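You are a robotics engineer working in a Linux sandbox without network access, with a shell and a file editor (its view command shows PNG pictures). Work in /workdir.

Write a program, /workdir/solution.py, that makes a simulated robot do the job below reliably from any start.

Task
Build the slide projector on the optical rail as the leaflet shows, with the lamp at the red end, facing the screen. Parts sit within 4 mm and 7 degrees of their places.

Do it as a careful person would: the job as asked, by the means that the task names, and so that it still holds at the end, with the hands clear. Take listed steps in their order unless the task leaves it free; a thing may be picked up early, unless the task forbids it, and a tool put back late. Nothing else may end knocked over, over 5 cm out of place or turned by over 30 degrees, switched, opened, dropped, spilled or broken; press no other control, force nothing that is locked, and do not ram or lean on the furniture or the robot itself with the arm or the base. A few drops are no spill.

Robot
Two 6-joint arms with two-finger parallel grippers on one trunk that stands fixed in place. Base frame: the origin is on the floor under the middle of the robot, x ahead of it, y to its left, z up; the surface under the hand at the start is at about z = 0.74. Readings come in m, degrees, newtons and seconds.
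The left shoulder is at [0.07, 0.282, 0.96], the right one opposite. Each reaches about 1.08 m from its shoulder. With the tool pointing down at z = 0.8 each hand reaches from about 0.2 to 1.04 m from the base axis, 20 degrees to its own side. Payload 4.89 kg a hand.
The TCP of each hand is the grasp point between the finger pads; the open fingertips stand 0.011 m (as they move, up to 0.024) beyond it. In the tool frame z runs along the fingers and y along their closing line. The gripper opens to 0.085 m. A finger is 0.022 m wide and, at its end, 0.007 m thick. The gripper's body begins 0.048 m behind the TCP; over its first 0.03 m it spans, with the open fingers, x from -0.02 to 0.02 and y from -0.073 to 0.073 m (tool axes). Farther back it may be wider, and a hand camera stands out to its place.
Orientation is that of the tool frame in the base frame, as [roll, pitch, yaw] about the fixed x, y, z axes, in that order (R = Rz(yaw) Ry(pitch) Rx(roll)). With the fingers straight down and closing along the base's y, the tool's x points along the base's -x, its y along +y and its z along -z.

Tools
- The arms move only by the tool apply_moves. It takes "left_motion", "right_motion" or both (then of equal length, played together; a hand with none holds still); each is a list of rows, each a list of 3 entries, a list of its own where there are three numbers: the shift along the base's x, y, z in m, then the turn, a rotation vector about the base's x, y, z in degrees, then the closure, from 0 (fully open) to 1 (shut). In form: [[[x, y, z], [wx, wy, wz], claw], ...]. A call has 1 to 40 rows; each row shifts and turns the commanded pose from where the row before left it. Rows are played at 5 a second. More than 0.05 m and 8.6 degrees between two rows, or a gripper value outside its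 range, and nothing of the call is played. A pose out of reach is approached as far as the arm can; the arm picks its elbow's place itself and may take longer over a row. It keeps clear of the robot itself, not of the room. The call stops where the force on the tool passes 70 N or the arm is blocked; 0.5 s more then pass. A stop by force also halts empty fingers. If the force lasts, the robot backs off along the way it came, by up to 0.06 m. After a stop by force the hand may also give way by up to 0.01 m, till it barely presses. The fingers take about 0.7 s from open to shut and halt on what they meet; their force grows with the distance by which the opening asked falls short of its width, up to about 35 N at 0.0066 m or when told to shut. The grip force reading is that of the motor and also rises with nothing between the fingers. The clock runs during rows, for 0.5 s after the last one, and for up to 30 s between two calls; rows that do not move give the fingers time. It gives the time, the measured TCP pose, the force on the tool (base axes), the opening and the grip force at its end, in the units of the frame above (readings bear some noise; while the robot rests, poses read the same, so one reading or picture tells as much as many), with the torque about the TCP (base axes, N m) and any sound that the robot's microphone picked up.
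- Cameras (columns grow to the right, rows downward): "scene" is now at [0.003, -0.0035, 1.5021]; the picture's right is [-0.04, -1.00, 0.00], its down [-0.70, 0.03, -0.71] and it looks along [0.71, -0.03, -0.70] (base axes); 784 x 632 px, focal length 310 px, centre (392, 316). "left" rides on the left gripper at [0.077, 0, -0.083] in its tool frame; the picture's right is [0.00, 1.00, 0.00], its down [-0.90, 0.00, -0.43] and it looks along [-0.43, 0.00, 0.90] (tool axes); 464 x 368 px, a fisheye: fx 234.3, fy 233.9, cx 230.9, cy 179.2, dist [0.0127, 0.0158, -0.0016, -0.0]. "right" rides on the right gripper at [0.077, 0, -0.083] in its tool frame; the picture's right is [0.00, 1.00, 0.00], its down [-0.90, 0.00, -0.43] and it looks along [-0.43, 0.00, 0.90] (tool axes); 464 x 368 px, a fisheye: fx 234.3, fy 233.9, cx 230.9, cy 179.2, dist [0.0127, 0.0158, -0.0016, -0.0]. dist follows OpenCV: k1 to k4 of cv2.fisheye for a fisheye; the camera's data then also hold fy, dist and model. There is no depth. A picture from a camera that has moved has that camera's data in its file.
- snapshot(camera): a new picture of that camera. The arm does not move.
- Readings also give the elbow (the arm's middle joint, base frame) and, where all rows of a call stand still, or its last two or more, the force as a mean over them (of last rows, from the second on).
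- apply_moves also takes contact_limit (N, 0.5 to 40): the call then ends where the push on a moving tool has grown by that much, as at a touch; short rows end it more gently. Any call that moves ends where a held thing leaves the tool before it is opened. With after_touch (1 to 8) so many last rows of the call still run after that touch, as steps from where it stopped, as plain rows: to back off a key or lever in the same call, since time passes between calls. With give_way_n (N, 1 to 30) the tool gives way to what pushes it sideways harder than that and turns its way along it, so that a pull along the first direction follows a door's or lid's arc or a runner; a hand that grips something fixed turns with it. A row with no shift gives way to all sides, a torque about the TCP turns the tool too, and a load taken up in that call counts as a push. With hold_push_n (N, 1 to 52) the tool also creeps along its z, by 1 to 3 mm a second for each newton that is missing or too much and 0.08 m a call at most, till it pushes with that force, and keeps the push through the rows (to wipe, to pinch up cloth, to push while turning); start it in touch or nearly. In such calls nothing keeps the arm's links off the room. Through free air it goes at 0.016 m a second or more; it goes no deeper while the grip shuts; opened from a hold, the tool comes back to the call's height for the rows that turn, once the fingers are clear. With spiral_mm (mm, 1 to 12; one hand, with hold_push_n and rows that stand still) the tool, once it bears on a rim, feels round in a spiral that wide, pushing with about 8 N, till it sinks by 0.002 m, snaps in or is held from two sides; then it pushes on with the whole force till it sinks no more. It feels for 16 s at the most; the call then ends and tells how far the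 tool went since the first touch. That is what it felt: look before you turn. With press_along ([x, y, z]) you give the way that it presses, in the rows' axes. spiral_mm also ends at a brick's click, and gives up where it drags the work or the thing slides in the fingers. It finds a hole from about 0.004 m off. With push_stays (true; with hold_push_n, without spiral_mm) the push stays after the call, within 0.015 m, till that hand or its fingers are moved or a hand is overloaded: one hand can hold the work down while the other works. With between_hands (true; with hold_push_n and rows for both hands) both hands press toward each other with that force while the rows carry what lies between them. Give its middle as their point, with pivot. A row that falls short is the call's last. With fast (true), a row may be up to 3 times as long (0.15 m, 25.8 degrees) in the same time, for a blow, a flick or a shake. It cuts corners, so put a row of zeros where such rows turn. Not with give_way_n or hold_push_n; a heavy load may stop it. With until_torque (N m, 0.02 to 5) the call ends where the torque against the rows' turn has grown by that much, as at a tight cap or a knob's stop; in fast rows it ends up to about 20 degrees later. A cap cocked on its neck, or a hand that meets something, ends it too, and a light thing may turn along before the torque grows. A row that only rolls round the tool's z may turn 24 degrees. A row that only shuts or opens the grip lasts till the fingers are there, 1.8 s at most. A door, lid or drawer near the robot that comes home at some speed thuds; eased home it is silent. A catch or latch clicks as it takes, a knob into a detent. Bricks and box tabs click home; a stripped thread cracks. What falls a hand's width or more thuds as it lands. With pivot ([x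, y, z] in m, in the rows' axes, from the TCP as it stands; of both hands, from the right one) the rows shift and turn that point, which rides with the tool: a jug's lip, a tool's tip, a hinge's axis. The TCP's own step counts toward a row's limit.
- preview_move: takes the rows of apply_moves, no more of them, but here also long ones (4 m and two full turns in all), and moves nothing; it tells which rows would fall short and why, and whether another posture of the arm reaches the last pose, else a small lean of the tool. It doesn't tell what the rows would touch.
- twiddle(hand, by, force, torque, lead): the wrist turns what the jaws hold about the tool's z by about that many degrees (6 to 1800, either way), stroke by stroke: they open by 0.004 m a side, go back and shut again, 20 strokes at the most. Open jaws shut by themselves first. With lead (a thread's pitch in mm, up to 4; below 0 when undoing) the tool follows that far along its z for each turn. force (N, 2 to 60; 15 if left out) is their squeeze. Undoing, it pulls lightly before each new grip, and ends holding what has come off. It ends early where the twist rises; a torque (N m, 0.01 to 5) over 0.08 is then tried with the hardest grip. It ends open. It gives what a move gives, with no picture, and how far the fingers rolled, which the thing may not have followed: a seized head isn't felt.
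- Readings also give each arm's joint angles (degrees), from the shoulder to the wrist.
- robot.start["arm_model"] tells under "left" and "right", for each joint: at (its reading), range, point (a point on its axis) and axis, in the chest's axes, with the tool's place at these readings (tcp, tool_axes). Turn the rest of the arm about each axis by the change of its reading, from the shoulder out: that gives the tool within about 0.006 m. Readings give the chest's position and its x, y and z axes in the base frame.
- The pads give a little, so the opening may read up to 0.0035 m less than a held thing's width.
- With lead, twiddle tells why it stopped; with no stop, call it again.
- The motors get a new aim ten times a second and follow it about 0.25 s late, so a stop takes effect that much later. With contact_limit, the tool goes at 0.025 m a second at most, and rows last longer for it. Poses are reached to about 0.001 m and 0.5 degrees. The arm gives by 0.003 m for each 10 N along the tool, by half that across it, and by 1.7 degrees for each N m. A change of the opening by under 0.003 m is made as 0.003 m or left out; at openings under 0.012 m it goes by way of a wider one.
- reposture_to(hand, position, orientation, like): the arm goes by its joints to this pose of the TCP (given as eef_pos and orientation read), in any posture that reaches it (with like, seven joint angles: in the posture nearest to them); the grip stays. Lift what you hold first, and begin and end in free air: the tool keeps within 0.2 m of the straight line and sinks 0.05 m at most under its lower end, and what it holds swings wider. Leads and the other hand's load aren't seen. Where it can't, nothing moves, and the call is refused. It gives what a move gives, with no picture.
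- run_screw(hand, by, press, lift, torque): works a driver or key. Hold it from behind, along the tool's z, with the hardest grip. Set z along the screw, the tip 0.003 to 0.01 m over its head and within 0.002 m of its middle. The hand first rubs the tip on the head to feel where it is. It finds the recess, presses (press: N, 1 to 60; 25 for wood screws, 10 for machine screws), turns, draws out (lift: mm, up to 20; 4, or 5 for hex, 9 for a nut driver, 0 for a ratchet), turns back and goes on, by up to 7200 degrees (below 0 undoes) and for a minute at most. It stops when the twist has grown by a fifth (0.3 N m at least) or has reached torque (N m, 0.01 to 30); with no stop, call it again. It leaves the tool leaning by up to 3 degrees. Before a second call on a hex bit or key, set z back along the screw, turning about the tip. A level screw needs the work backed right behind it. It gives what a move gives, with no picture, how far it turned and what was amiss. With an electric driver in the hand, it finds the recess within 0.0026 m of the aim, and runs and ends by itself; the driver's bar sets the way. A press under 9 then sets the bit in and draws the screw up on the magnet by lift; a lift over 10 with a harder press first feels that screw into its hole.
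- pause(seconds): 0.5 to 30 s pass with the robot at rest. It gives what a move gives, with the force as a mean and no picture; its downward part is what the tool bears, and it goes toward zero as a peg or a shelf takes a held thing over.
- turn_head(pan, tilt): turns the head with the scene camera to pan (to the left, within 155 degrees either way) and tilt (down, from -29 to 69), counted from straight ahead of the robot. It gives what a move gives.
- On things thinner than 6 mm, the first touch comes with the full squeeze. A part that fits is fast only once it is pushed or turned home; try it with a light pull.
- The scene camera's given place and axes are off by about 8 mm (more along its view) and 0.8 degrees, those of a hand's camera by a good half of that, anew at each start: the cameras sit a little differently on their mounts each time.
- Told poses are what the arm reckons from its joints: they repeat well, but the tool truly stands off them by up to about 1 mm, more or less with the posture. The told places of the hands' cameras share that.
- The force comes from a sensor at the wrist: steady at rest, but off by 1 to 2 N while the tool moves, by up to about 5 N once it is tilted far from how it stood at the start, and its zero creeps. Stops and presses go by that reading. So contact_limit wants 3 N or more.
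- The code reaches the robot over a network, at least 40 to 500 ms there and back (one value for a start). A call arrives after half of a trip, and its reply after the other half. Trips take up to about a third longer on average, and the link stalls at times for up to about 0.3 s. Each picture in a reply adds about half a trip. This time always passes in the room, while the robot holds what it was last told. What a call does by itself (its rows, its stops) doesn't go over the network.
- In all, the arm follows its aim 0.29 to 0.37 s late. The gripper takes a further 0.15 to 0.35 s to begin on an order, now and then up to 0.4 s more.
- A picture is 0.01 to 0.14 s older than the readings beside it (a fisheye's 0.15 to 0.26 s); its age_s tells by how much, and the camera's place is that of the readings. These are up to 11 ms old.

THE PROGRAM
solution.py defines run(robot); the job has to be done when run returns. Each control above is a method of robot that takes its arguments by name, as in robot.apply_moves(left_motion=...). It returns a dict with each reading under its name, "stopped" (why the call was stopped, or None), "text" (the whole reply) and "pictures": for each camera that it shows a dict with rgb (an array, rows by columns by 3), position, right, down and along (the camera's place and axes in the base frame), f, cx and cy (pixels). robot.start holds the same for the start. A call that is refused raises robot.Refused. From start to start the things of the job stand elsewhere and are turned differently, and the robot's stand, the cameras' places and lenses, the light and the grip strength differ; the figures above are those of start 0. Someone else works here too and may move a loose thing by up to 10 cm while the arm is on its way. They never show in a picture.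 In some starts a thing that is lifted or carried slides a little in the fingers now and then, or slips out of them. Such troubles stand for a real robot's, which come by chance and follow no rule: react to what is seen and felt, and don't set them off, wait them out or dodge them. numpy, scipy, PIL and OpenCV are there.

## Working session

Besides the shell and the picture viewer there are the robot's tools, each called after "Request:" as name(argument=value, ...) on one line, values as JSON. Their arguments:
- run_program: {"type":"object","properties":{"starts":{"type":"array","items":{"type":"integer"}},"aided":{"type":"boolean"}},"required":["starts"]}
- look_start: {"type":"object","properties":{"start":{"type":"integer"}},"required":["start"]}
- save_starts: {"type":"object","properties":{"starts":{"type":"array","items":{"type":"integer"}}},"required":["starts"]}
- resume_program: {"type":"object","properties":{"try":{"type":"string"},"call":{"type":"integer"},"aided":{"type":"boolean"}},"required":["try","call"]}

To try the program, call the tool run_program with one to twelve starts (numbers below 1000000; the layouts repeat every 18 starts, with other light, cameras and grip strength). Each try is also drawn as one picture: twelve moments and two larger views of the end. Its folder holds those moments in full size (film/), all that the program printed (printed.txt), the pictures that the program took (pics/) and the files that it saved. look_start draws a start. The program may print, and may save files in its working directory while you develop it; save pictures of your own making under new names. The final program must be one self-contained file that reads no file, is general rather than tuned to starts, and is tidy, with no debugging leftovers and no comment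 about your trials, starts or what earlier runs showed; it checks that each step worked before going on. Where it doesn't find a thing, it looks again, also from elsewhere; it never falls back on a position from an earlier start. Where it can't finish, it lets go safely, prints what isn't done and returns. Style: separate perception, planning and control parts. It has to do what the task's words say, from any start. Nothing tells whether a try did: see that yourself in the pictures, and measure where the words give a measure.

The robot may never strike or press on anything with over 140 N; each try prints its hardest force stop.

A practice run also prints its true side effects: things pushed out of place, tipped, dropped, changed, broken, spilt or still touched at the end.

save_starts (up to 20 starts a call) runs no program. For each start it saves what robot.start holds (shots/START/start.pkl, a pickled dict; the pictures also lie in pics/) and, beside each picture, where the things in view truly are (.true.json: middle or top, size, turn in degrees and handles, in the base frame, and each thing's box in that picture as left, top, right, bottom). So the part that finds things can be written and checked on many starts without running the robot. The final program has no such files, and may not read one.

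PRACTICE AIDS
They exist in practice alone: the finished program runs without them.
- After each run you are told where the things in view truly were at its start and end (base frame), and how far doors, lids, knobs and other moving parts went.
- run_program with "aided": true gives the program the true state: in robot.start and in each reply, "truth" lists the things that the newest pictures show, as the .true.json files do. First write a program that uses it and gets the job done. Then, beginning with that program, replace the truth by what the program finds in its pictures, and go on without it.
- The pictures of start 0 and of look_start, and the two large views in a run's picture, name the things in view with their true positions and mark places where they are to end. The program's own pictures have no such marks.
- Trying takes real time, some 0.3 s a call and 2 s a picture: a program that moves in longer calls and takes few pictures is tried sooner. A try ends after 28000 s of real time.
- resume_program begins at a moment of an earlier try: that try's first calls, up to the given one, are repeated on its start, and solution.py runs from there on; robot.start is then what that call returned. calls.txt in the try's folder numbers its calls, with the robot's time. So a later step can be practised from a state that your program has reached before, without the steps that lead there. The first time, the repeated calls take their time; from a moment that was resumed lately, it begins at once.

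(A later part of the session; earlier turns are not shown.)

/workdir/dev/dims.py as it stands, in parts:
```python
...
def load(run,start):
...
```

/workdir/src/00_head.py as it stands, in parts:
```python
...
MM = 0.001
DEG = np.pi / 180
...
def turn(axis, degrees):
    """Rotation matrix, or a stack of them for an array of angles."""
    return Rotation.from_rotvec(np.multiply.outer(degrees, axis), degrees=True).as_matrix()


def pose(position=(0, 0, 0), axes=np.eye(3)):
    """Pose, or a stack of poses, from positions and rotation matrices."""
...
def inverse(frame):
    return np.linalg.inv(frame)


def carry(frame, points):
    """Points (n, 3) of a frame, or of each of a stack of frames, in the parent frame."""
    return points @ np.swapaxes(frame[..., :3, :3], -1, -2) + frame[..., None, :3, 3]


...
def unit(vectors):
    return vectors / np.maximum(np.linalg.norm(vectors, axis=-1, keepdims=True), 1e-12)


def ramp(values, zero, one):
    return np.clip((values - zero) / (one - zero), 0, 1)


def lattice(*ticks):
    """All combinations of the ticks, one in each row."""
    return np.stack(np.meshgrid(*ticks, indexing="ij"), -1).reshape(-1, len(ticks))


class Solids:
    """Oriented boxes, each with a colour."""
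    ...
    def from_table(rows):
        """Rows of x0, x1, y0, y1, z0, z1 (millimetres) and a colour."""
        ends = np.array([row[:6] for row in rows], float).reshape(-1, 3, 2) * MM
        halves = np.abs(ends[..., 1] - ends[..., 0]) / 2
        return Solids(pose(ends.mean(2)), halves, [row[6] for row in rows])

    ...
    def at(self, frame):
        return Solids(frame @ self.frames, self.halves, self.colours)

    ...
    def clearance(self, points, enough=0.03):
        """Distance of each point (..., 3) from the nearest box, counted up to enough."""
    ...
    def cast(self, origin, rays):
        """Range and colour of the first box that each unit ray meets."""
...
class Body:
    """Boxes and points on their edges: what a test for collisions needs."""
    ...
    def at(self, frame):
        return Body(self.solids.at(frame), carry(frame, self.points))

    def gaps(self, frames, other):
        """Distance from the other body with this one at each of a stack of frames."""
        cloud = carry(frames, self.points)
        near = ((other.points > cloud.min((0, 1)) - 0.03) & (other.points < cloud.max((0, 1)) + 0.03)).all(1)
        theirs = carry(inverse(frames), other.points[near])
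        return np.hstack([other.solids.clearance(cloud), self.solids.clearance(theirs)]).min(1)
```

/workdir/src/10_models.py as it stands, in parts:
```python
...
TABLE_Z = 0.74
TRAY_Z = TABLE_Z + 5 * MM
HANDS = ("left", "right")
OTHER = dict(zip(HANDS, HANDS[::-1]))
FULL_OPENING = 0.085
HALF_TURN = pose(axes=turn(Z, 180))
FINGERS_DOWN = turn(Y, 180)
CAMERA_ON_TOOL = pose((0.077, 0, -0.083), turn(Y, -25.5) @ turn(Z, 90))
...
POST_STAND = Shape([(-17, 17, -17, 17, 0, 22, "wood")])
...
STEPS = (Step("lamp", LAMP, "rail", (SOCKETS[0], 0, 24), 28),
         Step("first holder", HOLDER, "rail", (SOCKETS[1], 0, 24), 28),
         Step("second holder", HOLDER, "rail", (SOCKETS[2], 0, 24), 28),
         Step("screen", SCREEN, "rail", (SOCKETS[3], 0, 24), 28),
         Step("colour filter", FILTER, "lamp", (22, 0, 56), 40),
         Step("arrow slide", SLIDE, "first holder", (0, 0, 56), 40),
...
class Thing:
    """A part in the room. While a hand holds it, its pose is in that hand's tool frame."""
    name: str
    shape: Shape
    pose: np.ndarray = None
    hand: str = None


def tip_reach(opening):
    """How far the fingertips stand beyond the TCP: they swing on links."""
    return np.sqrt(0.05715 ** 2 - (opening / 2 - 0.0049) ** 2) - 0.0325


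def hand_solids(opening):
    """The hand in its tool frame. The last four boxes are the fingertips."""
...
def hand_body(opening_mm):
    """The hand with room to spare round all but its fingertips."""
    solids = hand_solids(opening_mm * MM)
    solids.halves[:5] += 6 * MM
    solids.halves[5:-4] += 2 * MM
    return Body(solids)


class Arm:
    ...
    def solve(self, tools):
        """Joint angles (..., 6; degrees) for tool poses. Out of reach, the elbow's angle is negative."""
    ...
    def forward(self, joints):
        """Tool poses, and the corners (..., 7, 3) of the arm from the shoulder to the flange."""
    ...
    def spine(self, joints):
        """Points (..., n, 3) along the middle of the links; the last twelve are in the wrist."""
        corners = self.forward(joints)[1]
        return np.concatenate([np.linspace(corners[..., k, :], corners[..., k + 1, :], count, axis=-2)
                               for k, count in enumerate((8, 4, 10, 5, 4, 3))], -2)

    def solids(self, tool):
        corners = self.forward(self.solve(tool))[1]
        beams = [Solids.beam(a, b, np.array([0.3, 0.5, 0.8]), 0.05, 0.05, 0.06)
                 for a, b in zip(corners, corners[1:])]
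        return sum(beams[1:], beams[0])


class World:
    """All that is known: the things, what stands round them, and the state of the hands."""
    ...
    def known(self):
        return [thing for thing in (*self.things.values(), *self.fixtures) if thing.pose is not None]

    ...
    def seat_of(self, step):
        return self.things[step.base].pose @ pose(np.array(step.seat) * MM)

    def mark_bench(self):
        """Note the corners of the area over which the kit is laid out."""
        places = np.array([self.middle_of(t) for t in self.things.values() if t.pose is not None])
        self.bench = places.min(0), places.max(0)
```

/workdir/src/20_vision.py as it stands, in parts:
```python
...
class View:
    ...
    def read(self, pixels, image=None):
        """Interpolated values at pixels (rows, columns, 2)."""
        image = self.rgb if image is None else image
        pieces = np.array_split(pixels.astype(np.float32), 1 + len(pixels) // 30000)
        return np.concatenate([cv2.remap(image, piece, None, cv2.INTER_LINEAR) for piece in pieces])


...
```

```bash
cd /workdir; cat > src/30_planning.py <<'E'

# ======================================================================================
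# Planning
# ======================================================================================

BACK_OFF = 0.055        # from a grip along the tool, for coming and going
LIFT = 0.04             # out of a stand
HOVER = 0.014           # of a part over the mouth of its socket or slot
TRAVEL_Z = TABLE_Z + 0.165
LEAST_GAP = 1.8 * MM
AT_EASE, AT_LIMIT = 1.0, 1.4


def backed(tools, distance=BACK_OFF):
    return tools @ pose(-Z * distance)


def raised(tools, height):
    return pose(Z * height) @ tools


def opening_for(width):
    return min(FULL_OPENING, width + 16 * MM)


@dataclass
class Grips:
    """Ways to hold a part: the tool's pose in the part's frame, the width and a cost."""
    tool: np.ndarray
    width: np.ndarray
    cost: np.ndarray

    def __getitem__(self, chosen):
        return Grips(self.tool[chosen], self.width[chosen], self.cost[chosen])

    def __len__(self):
        return np.size(self.cost)

    def __add__(self, other):
        return Grips(*map(np.concatenate, zip(vars(self).values(), vars(other).values()))).costing(0)

    def costing(self, extra):
        """Those that remain possible with the extra cost, cheapest first."""
        cost = self.cost + extra
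        return Grips(self.tool, self.width, cost)[np.argsort(cost)[:np.isfinite(cost).sum()]]

    def gaps(self, frames, obstacles, opened):
        """Room round the hand for each grip, with the tool at the matching frame."""
        result = np.zeros(len(self))
        for width in np.unique(self.width):
            body = hand_body(round((opening_for(width) if opened else width + MM) / MM))
            result[self.width == width] = body.gaps(frames[self.width == width], obstacles)
        return result

    def with_room(self, part_pose, obstacles, opened, back=0.0, least=LEAST_GAP):
        gaps = self.gaps(backed(part_pose @ self.tool, back), obstacles, opened)
        return self.costing(np.where(gaps < least, np.inf, 0.3 * ramp(gaps, least + 4 * MM, least)))


@lru_cache(maxsize=None)
def grips_on(shape):
    """All pinches in which the pads meet opposite faces; a wide contact near the weight is cheap."""
    pad = lattice(np.linspace(-10.3, 10.3, 14), [0], np.linspace(-36.7, -0.7, 25)) * MM
    centres, halves = shape.solids.frames[:, :3, 3], shape.solids.halves
    found = []
    for (axis, spot), beyond in itertools.product(shape.spots, (1.2 * MM, 5 * MM, 11 * MM)):
        closing = np.eye(3)[axis]
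        axes = turn(closing, np.arange(0, 360, 10)) @ np.roll(np.eye(3), axis - 1, 0)
        tips = pose(np.array(spot) * MM, axes) @ pose(Z * beyond)
        touched = carry(tips, pad)
        covered = (np.abs(touched[:, :, None] - centres) * (1 - closing) <= halves).all(-1)
        high = np.where(covered, (centres + halves)[:, axis], -1).max(-1)
        low = np.where(covered, (centres - halves)[:, axis], 1).min(-1)
        for tip, points, top, bottom in zip(tips, touched, high, low):
            contact = (top > top.max() - 1e-4) & (bottom < bottom.min() + 1e-4)
            width = top.max() - bottom.min()
            if not 0 < width < FULL_OPENING - 4 * MM or contact.sum() < 12:
                continue
            spread = np.linalg.norm(pad[contact].std(0))
            lever = np.linalg.norm(points[contact].mean(0) - shape.mass_centre)
            cost = (3.2 * MM / spread) ** 2 * (1 + lever / 0.06) + (lever / 0.05) ** 2
            cost += ramp(-pad[contact, 2].mean(), 14 * MM, 24 * MM) + ramp(width, 0.07, FULL_OPENING)
            tool = pose(closing * (top.max() + bottom.min()) / 2) @ backed(tip, tip_reach(width))
            found += [(tool, round(width, 4), cost), (tool @ HALF_TURN, round(width, 4), cost)]
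    grips = Grips(*map(np.array, zip(*found)))
    free = np.zeros(len(grips), bool)
    for width in np.unique(grips.width):
        points = carry(inverse(grips.tool[grips.width == width]), shape.points)
        free[grips.width == width] = hand_body(round(width / MM) + 1).solids.clearance(points, MM).min(1) > 0
    return grips[free]


@dataclass
class Site:
    """Where a part is taken up or set down, and how far it travels straight up from there."""
    shape: Shape
    pose: np.ndarray
    rise: float
    obstacles: Body


class Planner:
    def __init__(self, world):
        self.world = world

    # ---- what is in the way

    def surroundings(self, without=None, floor=TRAY_Z + 7 * MM):
        """The table, the things on it, and the unsurveyed space to both sides of the kit."""
        rows = [(450, 2000, -2000, 2000, 0, floor / MM, "")]
        if self.world.bench is not None:
            for side, corner in zip((-1, 1), self.world.bench):
                rows += [(580, 2000, corner[1] / MM + side * out, side * 2000, 0, TABLE_Z / MM + height, "")
                         for out, height in ((105, 175), (165, 310))]
        bodies = [t.shape.at(t.pose) for t in self.world.known() if t is not without and not t.hand]
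        return sum(bodies, Body(Solids.from_table(rows), np.zeros((0, 3))))

    def laden(self, hand):
        """The hand with what it holds, in its tool frame."""
        held = [t.shape.at(t.pose) for t in self.world.known() if t.hand == hand]
        return sum(held, hand_body(round(self.world.openings[hand] / MM)))

    def limb(self, hand, tool=None):
        tool = self.world.tools[hand] if tool is None else tool
        return self.laden(hand).at(tool) + Body(self.world.arms[hand].solids(tool), np.zeros((0, 3)))

    def arm_gaps(self, hand, tools, obstacles):
        arm = self.world.arms[hand]
        return obstacles.solids.clearance(arm.spine(arm.solve(tools)), 0.1).min(-1) - arm.RADIUS

    def gaps(self, hand, tools, obstacles):
        return np.minimum(self.laden(hand).gaps(tools, obstacles), self.arm_gaps(hand, tools, obstacles))

    def effort(self, hand, waypoints, limit=AT_EASE):
        """Cost of passing through each series of tool poses (poses, series, 4, 4); infinite if out of reach."""
        arm, waypoints = self.world.arms[hand], np.array(waypoints)
        joints = arm.solve(waypoints)
        strain = arm.strain(joints).max(0)
        lean = 1 + waypoints[0, ..., 2, 2]
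        possible = (strain < limit) & (np.ptp(joints[..., 5], axis=0) < 90)
        return np.where(possible, 1.5 * strain ** 2 + 0.7 * lean + 0.15 * abs(joints[0, ..., 5]) / 180, np.inf)

    # ---- grips

    def source(self, thing):
        lowest = carry(thing.pose, thing.shape.points)[:, 2].min()
        floor = min(max(lowest, TABLE_Z), TRAY_Z) - LEAST_GAP + 0.3 * MM
        return Site(thing.shape, thing.pose, LIFT, self.surroundings(thing, floor))

    def seats(self, step):
        seat, obstacles = self.world.seat_of(step), self.surroundings(self.world.things[step.part])
        facings = [seat, seat @ HALF_TURN] if step.shape.two_faced else [seat]
        return [Site(step.shape, facing, step.depth * MM + HOVER, obstacles) for facing in facings]

    def usable(self, hand, grips, sites, count, limit=AT_EASE):
        """The cheapest grips with which the hand can work at all the sites."""
        for site in sites:
            tools = site.pose @ grips.tool
            tips = tools[:, 2, 3] + tools[:, 2, 2] * tip_reach(grips.width) - 11 * MM * abs(tools[:, 2, 0])
            grips = grips.costing(self.effort(hand, [tools, backed(tools), raised(tools, site.rise)], limit)
                                  + ramp(tips, TRAY_Z + 10 * MM, TRAY_Z))
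        least = LEAST_GAP if limit == AT_EASE else -MM
        found = grips[:0]
        for first in range(0, len(grips), 120):
            batch = grips[first:first + 120]
            for site in sites:
                with_part = site.obstacles + site.shape.at(site.pose)
                batch = batch[self.arm_gaps(hand, site.pose @ batch.tool, site.obstacles) > 5 * MM]
                batch = batch.with_room(site.pose, site.obstacles, False, 0, least)
                batch = batch.with_room(raised(site.pose, site.rise), site.obstacles, False, 0, least)
                for back in (0, BACK_OFF / 3, BACK_OFF):
                    batch = batch.with_room(site.pose, with_part, True, back, least + back / 10)
            found += batch
            if len(found) >= count:
                break
        return found

    def present_grip(self, thing):
        return Grips(inverse(thing.pose)[None], np.array([thing.width]), np.zeros(1))

    def seat_for(self, step):
        """The pose at which the held part can be seated without another grip, or None."""
        thing = self.world.things[step.part]
        options = [(grip.cost, site.pose) for site in self.seats(step)
                   for grip in self.usable(thing.hand, self.present_grip(thing), [site], 1, AT_LIMIT)]
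        return min(options, key=lambda option: option[0])[1] if options else None

    def next_grip(self, step, avoid=()):
        """The next hand and grip on the part's way to its seat, with as few hand-overs as will do."""
        thing, seats = self.world.things[step.part], self.seats(step)
        grips = grips_on(thing.shape)
        for tool in avoid:
            near = np.abs(grips.tool - tool)[:, :3].max(1) < [0.3, 0.3, 0.3, 0.012]
            grips = grips.costing(3.0 * near.all(1))
        options = []
        if thing.hand:
            starts = {thing.hand: self.present_grip(thing)}
        else:
            source = self.source(thing)
            for hand, seat in itertools.product(HANDS, seats):
                options += [(g.cost, hand, g) for g in self.usable(hand, grips, [source, seat], 20)[:1]]
            if any(cost < 6 for cost, _, _ in options):
                return min(options, key=lambda option: option[0])[1:]
            starts = {hand: self.usable(hand, grips, [source], 200) for hand in HANDS}
        ends = {hand: sum((self.usable(hand, grips, [seat], 120) for seat in seats), grips[:0]) for hand in HANDS}
        for twice in (False, True):
            for hand, firsts in starts.items():
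                seconds, lasts = (grips.costing(0)[:1500], ends[hand]) if twice else (ends[OTHER[hand]], None)
                for cost, first, second in self.chains(thing, hand, firsts, seconds, lasts):
                    options.append((cost + 3, OTHER[hand], second) if thing.hand else (cost + 3, hand, first))
            if options:
                return min(options, key=lambda option: option[0])[1:]
        return None

    def chains(self, thing, hand, firsts, seconds, lasts):
        """The best way to pass the part from a first grip to a second and, with lasts, back again."""
        if not len(firsts) or (lasts is not None and not len(lasts)):
            return []
        found = []
        for second in seconds:
            partners = [self.partners(second, firsts)]
            if lasts is not None and len(partners[0]):
                partners.append(self.partners(second, lasts))
            if all(map(len, partners)):
                found.append((second.cost + sum(p.cost[0] for p in partners), second, [p[0] for p in partners]))
            if len(found) >= 25:
                break
        best = []
        for cost, second, partners in sorted(found, key=lambda chain: chain[0]):
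            meetings = [self.meeting(thing, {hand: grip, OTHER[hand]: second}) for grip in partners]
            if all(meetings):
                best.append((cost + sum(effort for effort, _ in meetings) / 2, partners[0], second))
            if len(best) >= 3:
                break
        return best

    @staticmethod
    def partners(grip, others):
        """Those of the other grips that leave room for this one on the same part."""
        opposed = others.tool[:, :3, 2] @ grip.tool[:3, 2]
        others = others.costing(np.where(opposed < 0.45, ramp(opposed, -0.3, 0.45), np.inf))
        shut = hand_body(round(grip.width / MM)).at(grip.tool)
        opened = hand_body(round(opening_for(grip.width) / MM))
        for first in range(0, len(others), 30):
            batch = others[first:first + 30].with_room(np.eye(4), shut, False, 0, 4 * MM)
            for back in (0, BACK_OFF / 3, BACK_OFF):
                batch = batch.with_room(np.eye(4), shut, True, back, 4 * MM)
                batch = batch.with_room(np.eye(4), opened.at(backed(grip.tool, back)), False, 0, 4 * MM)
            if len(batch):
                return batch
        return others[:0]

    def meeting(self, thing, grips):
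        """Effort and pose of the part, over the table, at which both hands can have their grips on it."""
        low, high = self.world.bench
        places = lattice(low[0] + np.array([0.01, 0.07]), (low[1] + high[1]) / 2 + np.array([-0.1, 0, 0.1]),
                         TRAVEL_Z + np.array([0.03, 0.09]))
        attitudes = Rotation.random(1500, random_state=1).as_matrix()
        poses = pose(places[:, None], attitudes).reshape(-1, 4, 4) @ pose(-thing.shape.middle)
        effort = np.zeros(len(poses))
        for hand, grip in grips.items():
            effort += self.effort(hand, [poses @ grip.tool, backed(poses @ grip.tool)], 0.8)
            order = np.argsort(effort)[:np.isfinite(effort).sum()]
            poses, effort = poses[order], effort[order]
        obstacles = self.surroundings(thing)
        for cost, place in zip(effort[:60], poses):
            tools = {hand: place @ grip.tool for hand, grip in grips.items()}
            if all(self.meets_freely(hand, tools, obstacles) for hand in HANDS):
                return cost, place
        return None

    def meets_freely(self, hand, tools, obstacles):
        own, other = np.array([tools[hand], backed(tools[hand])]), tools[OTHER[hand]]
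        body = hand_body(round(FULL_OPENING / MM))
        obstacles += Body(self.world.arms[OTHER[hand]].solids(other), np.zeros((0, 3)))
        return min(*body.gaps(own, obstacles), *self.arm_gaps(hand, own, obstacles + body.at(other))) > 0.02

    # ---- looking

    def viewpoints(self, hand, targets, eyes=(), ranges=(0.17, 0.21, 0.26, 0.32), other_tools=None, ignoring=()):
        """Tool poses, best first, from which the hand's camera sees the targets from a new side."""
        centre = targets.mean(0)
        azimuth, elevation, roll, distance = lattice(np.arange(0, 360, 15), (25, 38, 51, 64, 77),
                                                     np.arange(-90, 91, 30), ranges).T
        axes = turn(Z, azimuth) @ turn(X, 90 + elevation) @ turn(Z, roll)
        sights = axes[:, :, 2]
        cameras = pose(centre - sights * distance[:, None], axes @ turn(X, -8))
        tools = cameras @ inverse(CAMERA_ON_TOOL)
        cost = self.effort(hand, [tools], 0.9) + 1.5 * (distance / ranges[0]) + 0.3 * (roll / 90) ** 2
        cost += 0.5 * ((elevation - 48) / 25) ** 2
        for eye in eyes:
            cost += 3 * (sights @ unit(centre - eye)) ** 4
        other_tools = [self.world.tools[OTHER[hand]]] if other_tools is None else other_tools
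        other_hand = hand_solids(self.world.openings[OTHER[hand]]).at(other_tools[0])
        hiding = sum((t.shape.solids.at(t.pose) for t in self.world.known() if t not in ignoring and not t.hand),
                     other_hand + self.world.arms[OTHER[hand]].solids(other_tools[0]))
        obstacles = sum((self.limb(OTHER[hand], tool) for tool in other_tools), self.surroundings())
        order, free = np.argsort(cost)[:np.isfinite(cost).sum()], []
        for first in range(0, len(order), 60):
            batch = order[first:first + 60]
            free += list(batch[self.gaps(hand, tools[batch], obstacles) > 0.025])
            if len(free) >= 80:
                break
        for k in free:
            rays = targets - cameras[k, :3, 3]
            met_at = hiding.cast(cameras[k, :3, 3], unit(rays))[0]
            cost[k] += 6 * np.mean(met_at < np.linalg.norm(rays, axis=1) - 3 * MM)
        return tools[sorted(free, key=cost.__getitem__)]

    # ---- paths

    @staticmethod
    def rest_pose(hand):
        return pose((0.53, 0.38 if hand == "left" else -0.38, TABLE_Z + 0.37), FINGERS_DOWN)

    def route(self, hand, goal):
        """Tool poses along a free path to the goal, or None. It keeps high and over the table where it can."""
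        arm, start = self.world.arms[hand], self.world.tools[hand]
        ends = arm.solve(np.array([start, goal]))
        if arm.strain(ends[1]) > AT_LIMIT:
            return None
        obstacles = self.surroundings() + self.limb(OTHER[hand])
        end_gaps = self.gaps(hand, np.array([start, goal]), obstacles)
        if end_gaps[1] < -MM:
            return None
        exits, entries = self.ways_out(arm, start), self.ways_out(arm, goal)
        rest = arm.solve(self.rest_pose(hand))
        detours = [[]], [[(rest + ends.mean(0)) / 2]], [[np.r_[rest[:3], end[3:]] for end in ends], [rest]]
        for middles in detours:
            paths = [self.swept(arm, [ends[0], a, *middle, b, ends[1]])
                     for a, middle, b in itertools.product(exits, middles, entries)]
            for path in sorted(paths, key=lambda p: self.path_cost(hand, p)):
                from_ends = np.linalg.norm(path[:, None, :3, 3] - path[[0, -1], :3, 3], axis=2)
                wanted = np.minimum(0.015, (end_gaps - 3 * MM + from_ends / 6).min(1))
                if all((self.gaps(hand, path[::n], obstacles) > wanted[::n]).all() for n in (5, 1)):
                    return path
        return None

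    @staticmethod
    def ways_out(arm, tool):
        """Joint angles of places near the tool's pose from which to travel."""
        home = unit((arm.base @ arm.mirror[:3, :3] - tool[:3, 3]) * [1, 1, 0])
        steps = ((0, 0), (0.05, 0), (0.05, 0.04), (0.1, 0.01), (0.1, 0.07), (0.15, 0.13))
        joints = arm.solve(np.array([pose(Z * up + home * back) @ tool for up, back in steps] + [backed(tool, 0.08)]))
        allowed = arm.strain(joints) < max(1.15, arm.strain(joints[0]) + 0.01)
        return joints[allowed & (abs(joints[:, 5] - joints[0, 5]) < 90)]

    @staticmethod
    def swept(arm, corners):
        """Tool poses in small steps along straight lines between joint angles."""
        pieces = [corners[0][None]]
        for a, b in zip(corners, corners[1:]):
            tools = arm.forward(np.linspace(a, b, 9))[0]
            shift = np.linalg.norm(np.diff(tools[:, :3, 3], axis=0), axis=1).max()
            swing = np.linalg.norm(np.diff(tools[:, :3, :3], axis=0), axis=(1, 2)).max() / np.sqrt(2)
            pieces.append(np.linspace(a, b, 1 + int(np.ceil(8 * max(shift / 0.012, swing / (3.5 * DEG)))))[1:])
        return arm.forward(np.concatenate(pieces))[0]

    def path_cost(self, hand, path):
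        held = [t for t in self.world.known() if t.hand == hand]
        marks = np.vstack([0.02 * Z, CAMERA_ON_TOOL[:3, 3] * 1.2, *(carry(t.pose, t.shape.points) for t in held)])
        lowest = carry(path, marks)[1:, :, 2].min(1)
        steps = np.diff(path[:, :3, 3], axis=0)
        cost = len(path) * 0.01 + 6 * np.linalg.norm(steps[:, :2], axis=1) @ ramp(lowest, TRAVEL_Z, TRAVEL_Z - 0.08)
        if held:
            cost += 0.1 * ramp(path[:, 0, 3] - self.world.bench[0][0], -0.02, -0.1).sum()
        return cost

E
python3 - <<'E'
s=open('/workdir/src/00_head.py').read()
a=s.index('        cloud = carry(frames, self.points)')
s=s[:a]+'''        result = other.solids.clearance(carry(frames, self.points[::11]), MM).min(1)
        unsure = result > -MM
        if unsure.any():
            cloud = carry(frames[unsure], self.points)
            low, high = cloud[:, ::5].min((0, 1)) - 0.04, cloud[:, ::5].max((0, 1)) + 0.04
            near = other.points[((other.points > low) & (other.points < high)).all(1)]
            theirs = carry(inverse(frames[unsure]), near)
            result[unsure] = np.hstack([other.solids.clearance(cloud, enough),
                                        self.solids.clearance(theirs, enough)]).min(1)
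        return result

'''
s=s.replace('def gaps(self, frames, other):','def gaps(self, frames, other, enough=0.03):')
open('/workdir/src/00_head.py','w').write(s)
s=open('/workdir/src/10_models.py').read()
s=s.replace("    hand: str = None\n","    hand: str = None\n    width: float = 0.0      # between the fingers that hold it\n")
open('/workdir/src/10_models.py','w').write(s)
s=open('/workdir/src/30_planning.py').read()
s=s.replace("body.gaps(frames[self.width == width], obstacles)","body.gaps(frames[self.width == width], obstacles, 12 * MM)")
open('/workdir/src/30_planning.py','w').write(s)
E
cat >> dev/util.py <<'E'
NAMES={'optical rail':'rail','projector lamp':'lamp','slot holder':'first holder','projection screen':'screen','colour filter':'colour filter','arrow slide':'arrow slide','mounted lens':'lens'}
def truth_world(s):
    st=pickle.load(open(f'/workdir/shots/{s}/start.pkl','rb')); w=World(st)
    for t in json.load(open(f'/workdir/shots/{s}/pics/000_scene.true.json'))['things']:
        if t['name'] in NAMES:
            th=w.things[NAMES[t['name']]]
            if th.pose is not None: th=w.things['second holder']
            R=turn(Z,t['yaw'])
            if t['tilt']>45:
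                R=turn(Z,t['yaw']+180)@np.array([[0,0,-1],[0,-1,0],[-1,0,0.]]) if t['foot_top_z'][1]<.805 else R@turn(X,90)@turn(Z,10)
            th.pose=pose(np.array(t['centre'])-R@th.shape.middle,R)
            if t['tilt']<45 and th.shape.stand: w.fixtures.append(Thing('stand',th.shape.stand,th.pose))
    T=w.things
    if T['lamp'].pose[2,2]<.5: w.fixtures.append(Thing('stand',POST_STAND,T['first holder'].pose+T['second holder'].pose-T['screen'].pose))
    w.mark_bench(); return w,st
E
cat > dev/plan_test.py <<'E'
from util import *
def desc(g): 
    z=g.tool[:3,2]; return f"w{g.width*1000:.0f} z{np.round(z,1)} c{g.cost:.1f}".replace('  ',' ').replace('. ','')
t=time.time();print([len(grips_on(s.shape)) for s in STEPS],time.time()-t)
for s in eval(sys.argv[1]):
    w,st=truth_world(s); P=Planner(w)
    for h in HANDS:
        a=w.arms[h];q=a.solve(w.tools[h]); assert abs(a.forward(q)[0]-w.tools[h]).max()<1e-6 and abs(q-np.delete(st[h+'_joint angles'],2)).max()<1
        r=P.route(h,P.rest_pose(h)); assert r is not None; w.tools[h]=P.rest_pose(h)
    out=[];t0=time.time()
    def go(h,T,tag):
        r=P.route(h,T); w.tools[h]=T
        if r is None: out.append('NOROUTE '+tag)
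    for step in STEPS:
        th=w.things[step.part]; out.append('\n   '+step.part+':' if len(sys.argv)>2 else '|')
        for it in range(4):
            if th.hand:
                seat=P.seat_for(step)
                if seat is not None:
                    h=th.hand;T=seat@inverse(th.pose); H=raised(T,step.depth*MM+HOVER)
                    vp=P.viewpoints(OTHER[h],carry(H@th.pose,th.shape.points[::5]),[(H@CAMERA_ON_TOOL)[:3,3]],other_tools=[H,T,backed(T)])
                    if not len(vp): out.append('NOVIEW')
                    else: go(OTHER[h],vp[0],'view')
                    go(h,H,'hover'); th.hand=None;th.pose=seat;w.tools[h]=backed(T);w.openings[h]=opening_for(th.width)
                    for k in (OTHER[h],h): go(k,P.rest_pose(k),'rest'); w.openings[k]=.085
                    break
            r=P.next_grip(step)
            if r is None: out.append('NOGRIP'); th.hand=None; th.pose=w.seat_of(step); break
            h,g=r; out.append(h[0].upper()+(' '+desc(g) if len(sys.argv)>2 else f'{g.width*1000:.0f}/{np.degrees(np.arccos(-g.tool[2,2])):.0f}/{g.cost:.1f}'))
            if th.hand:
                m=P.meeting(th,{th.hand:P.present_grip(th)[0],h:g})[1]; o=th.hand
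                go(o,m@inverse(th.pose),'meet'); w.openings[h]=opening_for(g.width); go(h,backed(m@g.tool),'take'); w.tools[h]=m@g.tool
                w.tools[o]=backed(w.tools[o]); w.openings[o]=opening_for(th.width)
                th.hand=h;th.pose=inverse(g.tool);th.width=w.openings[h]=g.width; go(o,P.rest_pose(o),'leave'); w.openings[o]=.085
            else:
                w.openings[h]=opening_for(g.width);go(h,backed(th.pose@g.tool),'pick'); w.tools[h]=raised(th.pose@g.tool,LIFT)
                th.hand=h;th.pose=inverse(g.tool);th.width=w.openings[h]=g.width
    print(s,' '.join(out),f'{time.time()-t0:.0f}s',flush=True)
E
export OMP_NUM_THREADS=1 OPENBLAS_NUM_THREADS=1; (python3 dev/plan_test.py "range(9)" > /tmp/p1 2>&1 & python3 dev/plan_test.py "range(9,18)" > /tmp/p2 2>&1; wait); cat /tmp/p1 /tmp/p2
```

```text
[1630, 1482, 1482, 1644, 1730, 1730, 1730] 1.2288892269134521
Traceback (most recent call last):
  File "/workdir/dev/plan_test.py", line 8, in <module>
    a=w.arms[h];q=a.solve(w.tools[h]); assert abs(a.forward(q)[0]-w.tools[h]).max()<1e-6 and abs(q-np.delete(st[h+'_joint angles'],2)).max()<1
                                              ^^^^^^^^^^^^^^^^^^^^^^^^^^^^^^^^^^^^^^^^^^^^^^^^^^^^^^^^^^^^^^^^^^^^^^^^^^^^^^^^^^^^^^^^^^^^^^^^
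AssertionError
[1630, 1482, 1482, 1644, 1730, 1730, 1730] 1.17280912399292
Traceback (most recent call last):
  File "/workdir/dev/plan_test.py", line 8, in <module>
    a=w.arms[h];q=a.solve(w.tools[h]); assert abs(a.forward(q)[0]-w.tools[h]).max()<1e-6 and abs(q-np.delete(st[h+'_joint angles'],2)).max()<1
                                              ^^^^^^^^^^^^^^^^^^^^^^^^^^^^^^^^^^^^^^^^^^^^^^^^^^^^^^^^^^^^^^^^^^^^^^^^^^^^^^^^^^^^^^^^^^^^^^^^
AssertionError
```

```bash
cd /workdir && ls -la . src dev runs && cat src/00_head.py
```

```text
.:
total 44
drwxr-xr-x  9 agent agent 4096 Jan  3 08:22 .
drwxr-xr-x 22 root  root  4096 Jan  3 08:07 ..
drwxr-xr-x  2 agent agent 4096 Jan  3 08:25 dev
drwxr-xr-x  2 agent agent 4096 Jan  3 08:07 pics
drwxr-xr-x  5 agent agent 4096 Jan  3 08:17 runs
drwxr-xr-x 20 agent agent 4096 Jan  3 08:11 shots
-rw-r--r--  1 agent agent 5066 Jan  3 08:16 solution.py
drwxr-xr-x  2 agent agent 4096 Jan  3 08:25 src
drwxr-xr-x  3 agent agent 4096 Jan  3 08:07 start0
drwxr-xr-x  2 agent agent 4096 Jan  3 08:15 v

dev:
total 48
drwxr-xr-x 2 agent agent 4096 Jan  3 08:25 .
drwxr-xr-x 9 agent agent 4096 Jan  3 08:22 ..
-rw-r--r-- 1 agent agent 2124 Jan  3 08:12 base.py
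-rw-r--r-- 1 agent agent   93 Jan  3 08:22 cols.py
-rw-r--r-- 1 agent agent 3625 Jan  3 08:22 dims.py
-rw-r--r-- 1 agent agent 1441 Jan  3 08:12 e1.py
-rw-r--r-- 1 agent agent 2256 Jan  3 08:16 e2.py
-rw-r--r-- 1 agent agent  686 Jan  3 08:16 kin0.py
-rw-r--r-- 1 agent agent  815 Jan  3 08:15 mont.py
-rw-r--r-- 1 agent agent 1686 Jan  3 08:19 ortho.py
-rw-r--r-- 1 agent agent 2520 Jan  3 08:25 plan_test.py
-rw-r--r-- 1 agent agent 2618 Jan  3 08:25 util.py

runs:
total 20
drwxr-xr-x 5 agent agent 4096 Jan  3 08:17 .
drwxr-xr-x 9 agent agent 4096 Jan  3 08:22 ..
drwxr-xr-x 3 agent agent 4096 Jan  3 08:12 002_start2
drwxr-xr-x 4 agent agent 4096 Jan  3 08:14 003_start2
drwxr-xr-x 4 agent agent 4096 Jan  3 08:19 004_start11

src:
total 64
drwxr-xr-x 2 agent agent  4096 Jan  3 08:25 .
drwxr-xr-x 9 agent agent  4096 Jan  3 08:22 ..
-rw-r--r-- 1 agent agent  8226 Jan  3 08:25 00_head.py
-rw-r--r-- 1 agent agent 12014 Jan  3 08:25 10_models.py
-rw-r--r-- 1 agent agent 10805 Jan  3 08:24 20_vision.py
-rw-r--r-- 1 agent agent 19186 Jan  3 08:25 30_planning.py
"""Build the slide projector on the optical rail.

Models       box models of the kit and the hands, and the kinematics of the arms
Perception   finds things by colour and outline, and fits their models to the edges in pictures
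Planning     chooses grips, hand-overs, viewpoints and free paths
Control      plays paths, grips and pushes, with the force stops of the robot
Job          the steps of the leaflet, each checked before the next

Poses are 4 x 4 matrices; lengths are in metres unless a table says millimetres.
"""
import itertools
from dataclasses import dataclass
from functools import lru_cache

import cv2
import numpy as np
from scipy.spatial import ConvexHull
from scipy.spatial.transform import Rotation

# ======================================================================================
# Geometry
# ======================================================================================

MM = 0.001
DEG = np.pi / 180
X, Y, Z = np.eye(3)


def turn(axis, degrees):
    """Rotation matrix, or a stack of them for an array of angles."""
    return Rotation.from_rotvec(np.multiply.outer(degrees, axis), degrees=True).as_matrix()


def pose(position=(0, 0, 0), axes=np.eye(3)):
    """Pose, or a stack of poses, from positions and rotation matrices."""
    position = np.asarray(position, float)
    result = np.zeros(np.broadcast_shapes(position.shape[:-1], axes.shape[:-2]) + (4, 4))
    result[..., :3, :3] = axes
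    result[..., :3, 3] = position
    result[..., 3, 3] = 1
    return result


def inverse(frame):
    return np.linalg.inv(frame)


def carry(frame, points):
    """Points (n, 3) of a frame, or of each of a stack of frames, in the parent frame."""
    return points @ np.swapaxes(frame[..., :3, :3], -1, -2) + frame[..., None, :3, 3]


def small_move(step):
    """Pose from a shift and a rotation vector."""
    return pose(step[:3], Rotation.from_rotvec(step[3:]).as_matrix())


def difference(a, b):
    """Shift and rotation vector from pose a to pose b, in a's axes."""
    between = inverse(a) @ b
    return np.r_[between[:3, 3], Rotation.from_matrix(between[:3, :3]).as_rotvec()]


def apart(a, b):
    """Distance and angle (degrees) between two poses."""
    step = difference(a, b)
    return np.linalg.norm(step[:3]), np.linalg.norm(step[3:]) / DEG


def unit(vectors):
    return vectors / np.maximum(np.linalg.norm(vectors, axis=-1, keepdims=True), 1e-12)


def ramp(values, zero, one):
    return np.clip((values - zero) / (one - zero), 0, 1)


def lattice(*ticks):
    """All combinations of the ticks, one in each row."""
    return np.stack(np.meshgrid(*ticks, indexing="ij"), -1).reshape(-1, len(ticks))


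class Solids:
    """Oriented boxes, each with a colour."""

    def __init__(self, frames, halves, colours):
        self.frames, self.halves, self.colours = frames, halves, np.asarray(colours)

    def __add__(self, other):
        return Solids(np.concatenate([self.frames, other.frames]),
                      np.concatenate([self.halves, other.halves]),
                      np.concatenate([self.colours, other.colours]))

    def __getitem__(self, chosen):
        return Solids(self.frames[chosen], self.halves[chosen], self.colours[chosen])

    @staticmethod
    def from_table(rows):
        """Rows of x0, x1, y0, y1, z0, z1 (millimetres) and a colour."""
        ends = np.array([row[:6] for row in rows], float).reshape(-1, 3, 2) * MM
        halves = np.abs(ends[..., 1] - ends[..., 0]) / 2
        return Solids(pose(ends.mean(2)), halves, [row[6] for row in rows])

    @staticmethod
    def beam(start, end, across, half_width, half_depth, overhang):
        """A part of the robot between two points."""
        along = unit(end - start)
        side = unit(np.cross(along, across))
        frame = pose((start + end) / 2, np.column_stack([np.cross(side, along), side, along]))
        half = [half_width, half_depth, np.linalg.norm(end - start) / 2 + overhang]
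        return Solids(frame[None], np.array([half]), ["hand"])

    def at(self, frame):
        return Solids(frame @ self.frames, self.halves, self.colours)

    def local(self, points, shift=True):
        """Points (n, 3) in the axes of each box: (3, boxes, n)."""
        axes = self.frames[:, :3, :3].transpose(2, 0, 1)
        result = (axes.reshape(-1, 3) @ points.T).reshape(3, len(self.halves), len(points))
        return result - (axes * self.frames[:, :3, 3]).sum(2)[..., None] if shift else result

    def distances(self, points):
        """Signed distance of each box from each point: (boxes, n)."""
        over = np.abs(self.local(points)) - self.halves.T[..., None]
        return np.sqrt((np.maximum(over, 0) ** 2).sum(0)) + np.minimum(over.max(0), 0)

    def clearance(self, points, enough=0.03):
        """Distance of each point (..., 3) from the nearest box, counted up to enough."""
        flat = points.reshape(-1, 3)
        result = np.full(len(flat), enough, float)
        spans = np.einsum("bij,bj->bi", np.abs(self.frames[:, :3, :3]), self.halves) + enough
        low, high = self.frames[:, :3, 3] - spans, self.frames[:, :3, 3] + spans
        x, y, z = columns = np.ascontiguousarray(flat.T)
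        within = (low < columns.max(1, initial=-np.inf)) & (high > columns.min(1, initial=np.inf))
        for box in np.flatnonzero(within.all(1)):
            (x0, y0, z0), (x1, y1, z1) = low[box], high[box]
            near = np.flatnonzero((z < z1) & (z > z0) & (x > x0) & (x < x1) & (y > y0) & (y < y1))
            if len(near):
                result[near] = np.minimum(result[near], self[box:box + 1].distances(flat[near])[0])
        return result.reshape(points.shape[:-1])

    def cast(self, origin, rays):
        """Range and colour of the first box that each unit ray meets."""
        towards = self.frames[:, :3, 3] - origin
        passing = (towards ** 2).sum(1) - (towards @ rays.T).max(1, initial=0) ** 2
        boxes = self[passing < (self.halves ** 2).sum(1)]
        if not len(boxes.halves) or not len(rays):
            return np.full(len(rays), np.inf), np.full(len(rays), "")
        slowness = 1 / (boxes.local(rays, shift=False) + 1e-12)
        middle = -boxes.local(origin[None]) * slowness
        span = boxes.halves.T[..., None] * np.abs(slowness)
        enter, leave = (middle - span).max(0), (middle + span).min(0)
        enter[(enter > leave) | (enter < 0)] = np.inf
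        ranges = enter.min(0)
        return ranges, np.where(np.isfinite(ranges), boxes.colours[enter.argmin(0)], "")

    def wire(self, spacing):
        """Points along the edges of the boxes."""
        clouds = [np.zeros((0, 3))]
        for frame, half in zip(self.frames, self.halves):
            ticks = [np.linspace(-1, 1, 1 + int(np.ceil(2 * h / spacing))) for h in half]
            grid = lattice(*ticks)
            clouds.append(carry(frame, grid[(np.abs(grid) == 1).sum(1) >= 2] * half))
        return np.concatenate(clouds)


class Body:
    """Boxes and points on their edges: what a test for collisions needs."""

    def __init__(self, solids, points=None):
        if points is None:
            points = solids.wire(12 * MM)
            points = points[solids.clearance(points) > -0.5 * MM]
        self.solids, self.points = solids, points

    def __add__(self, other):
        return Body(self.solids + other.solids, np.concatenate([self.points, other.points]))

    def at(self, frame):
        return Body(self.solids.at(frame), carry(frame, self.points))

    def gaps(self, frames, other, enough=0.03):
        """Distance from the other body with this one at each of a stack of frames."""
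        result = other.solids.clearance(carry(frames, self.points[::11]), MM).min(1)
        unsure = result > -MM
        if unsure.any():
            cloud = carry(frames[unsure], self.points)
            low, high = cloud[:, ::5].min((0, 1)) - 0.04, cloud[:, ::5].max((0, 1)) + 0.04
            near = other.points[((other.points > low) & (other.points < high)).all(1)]
            theirs = carry(inverse(frames[unsure]), near)
            result[unsure] = np.hstack([other.solids.clearance(cloud, enough),
                                        self.solids.clearance(theirs, enough)]).min(1)
        return result
```

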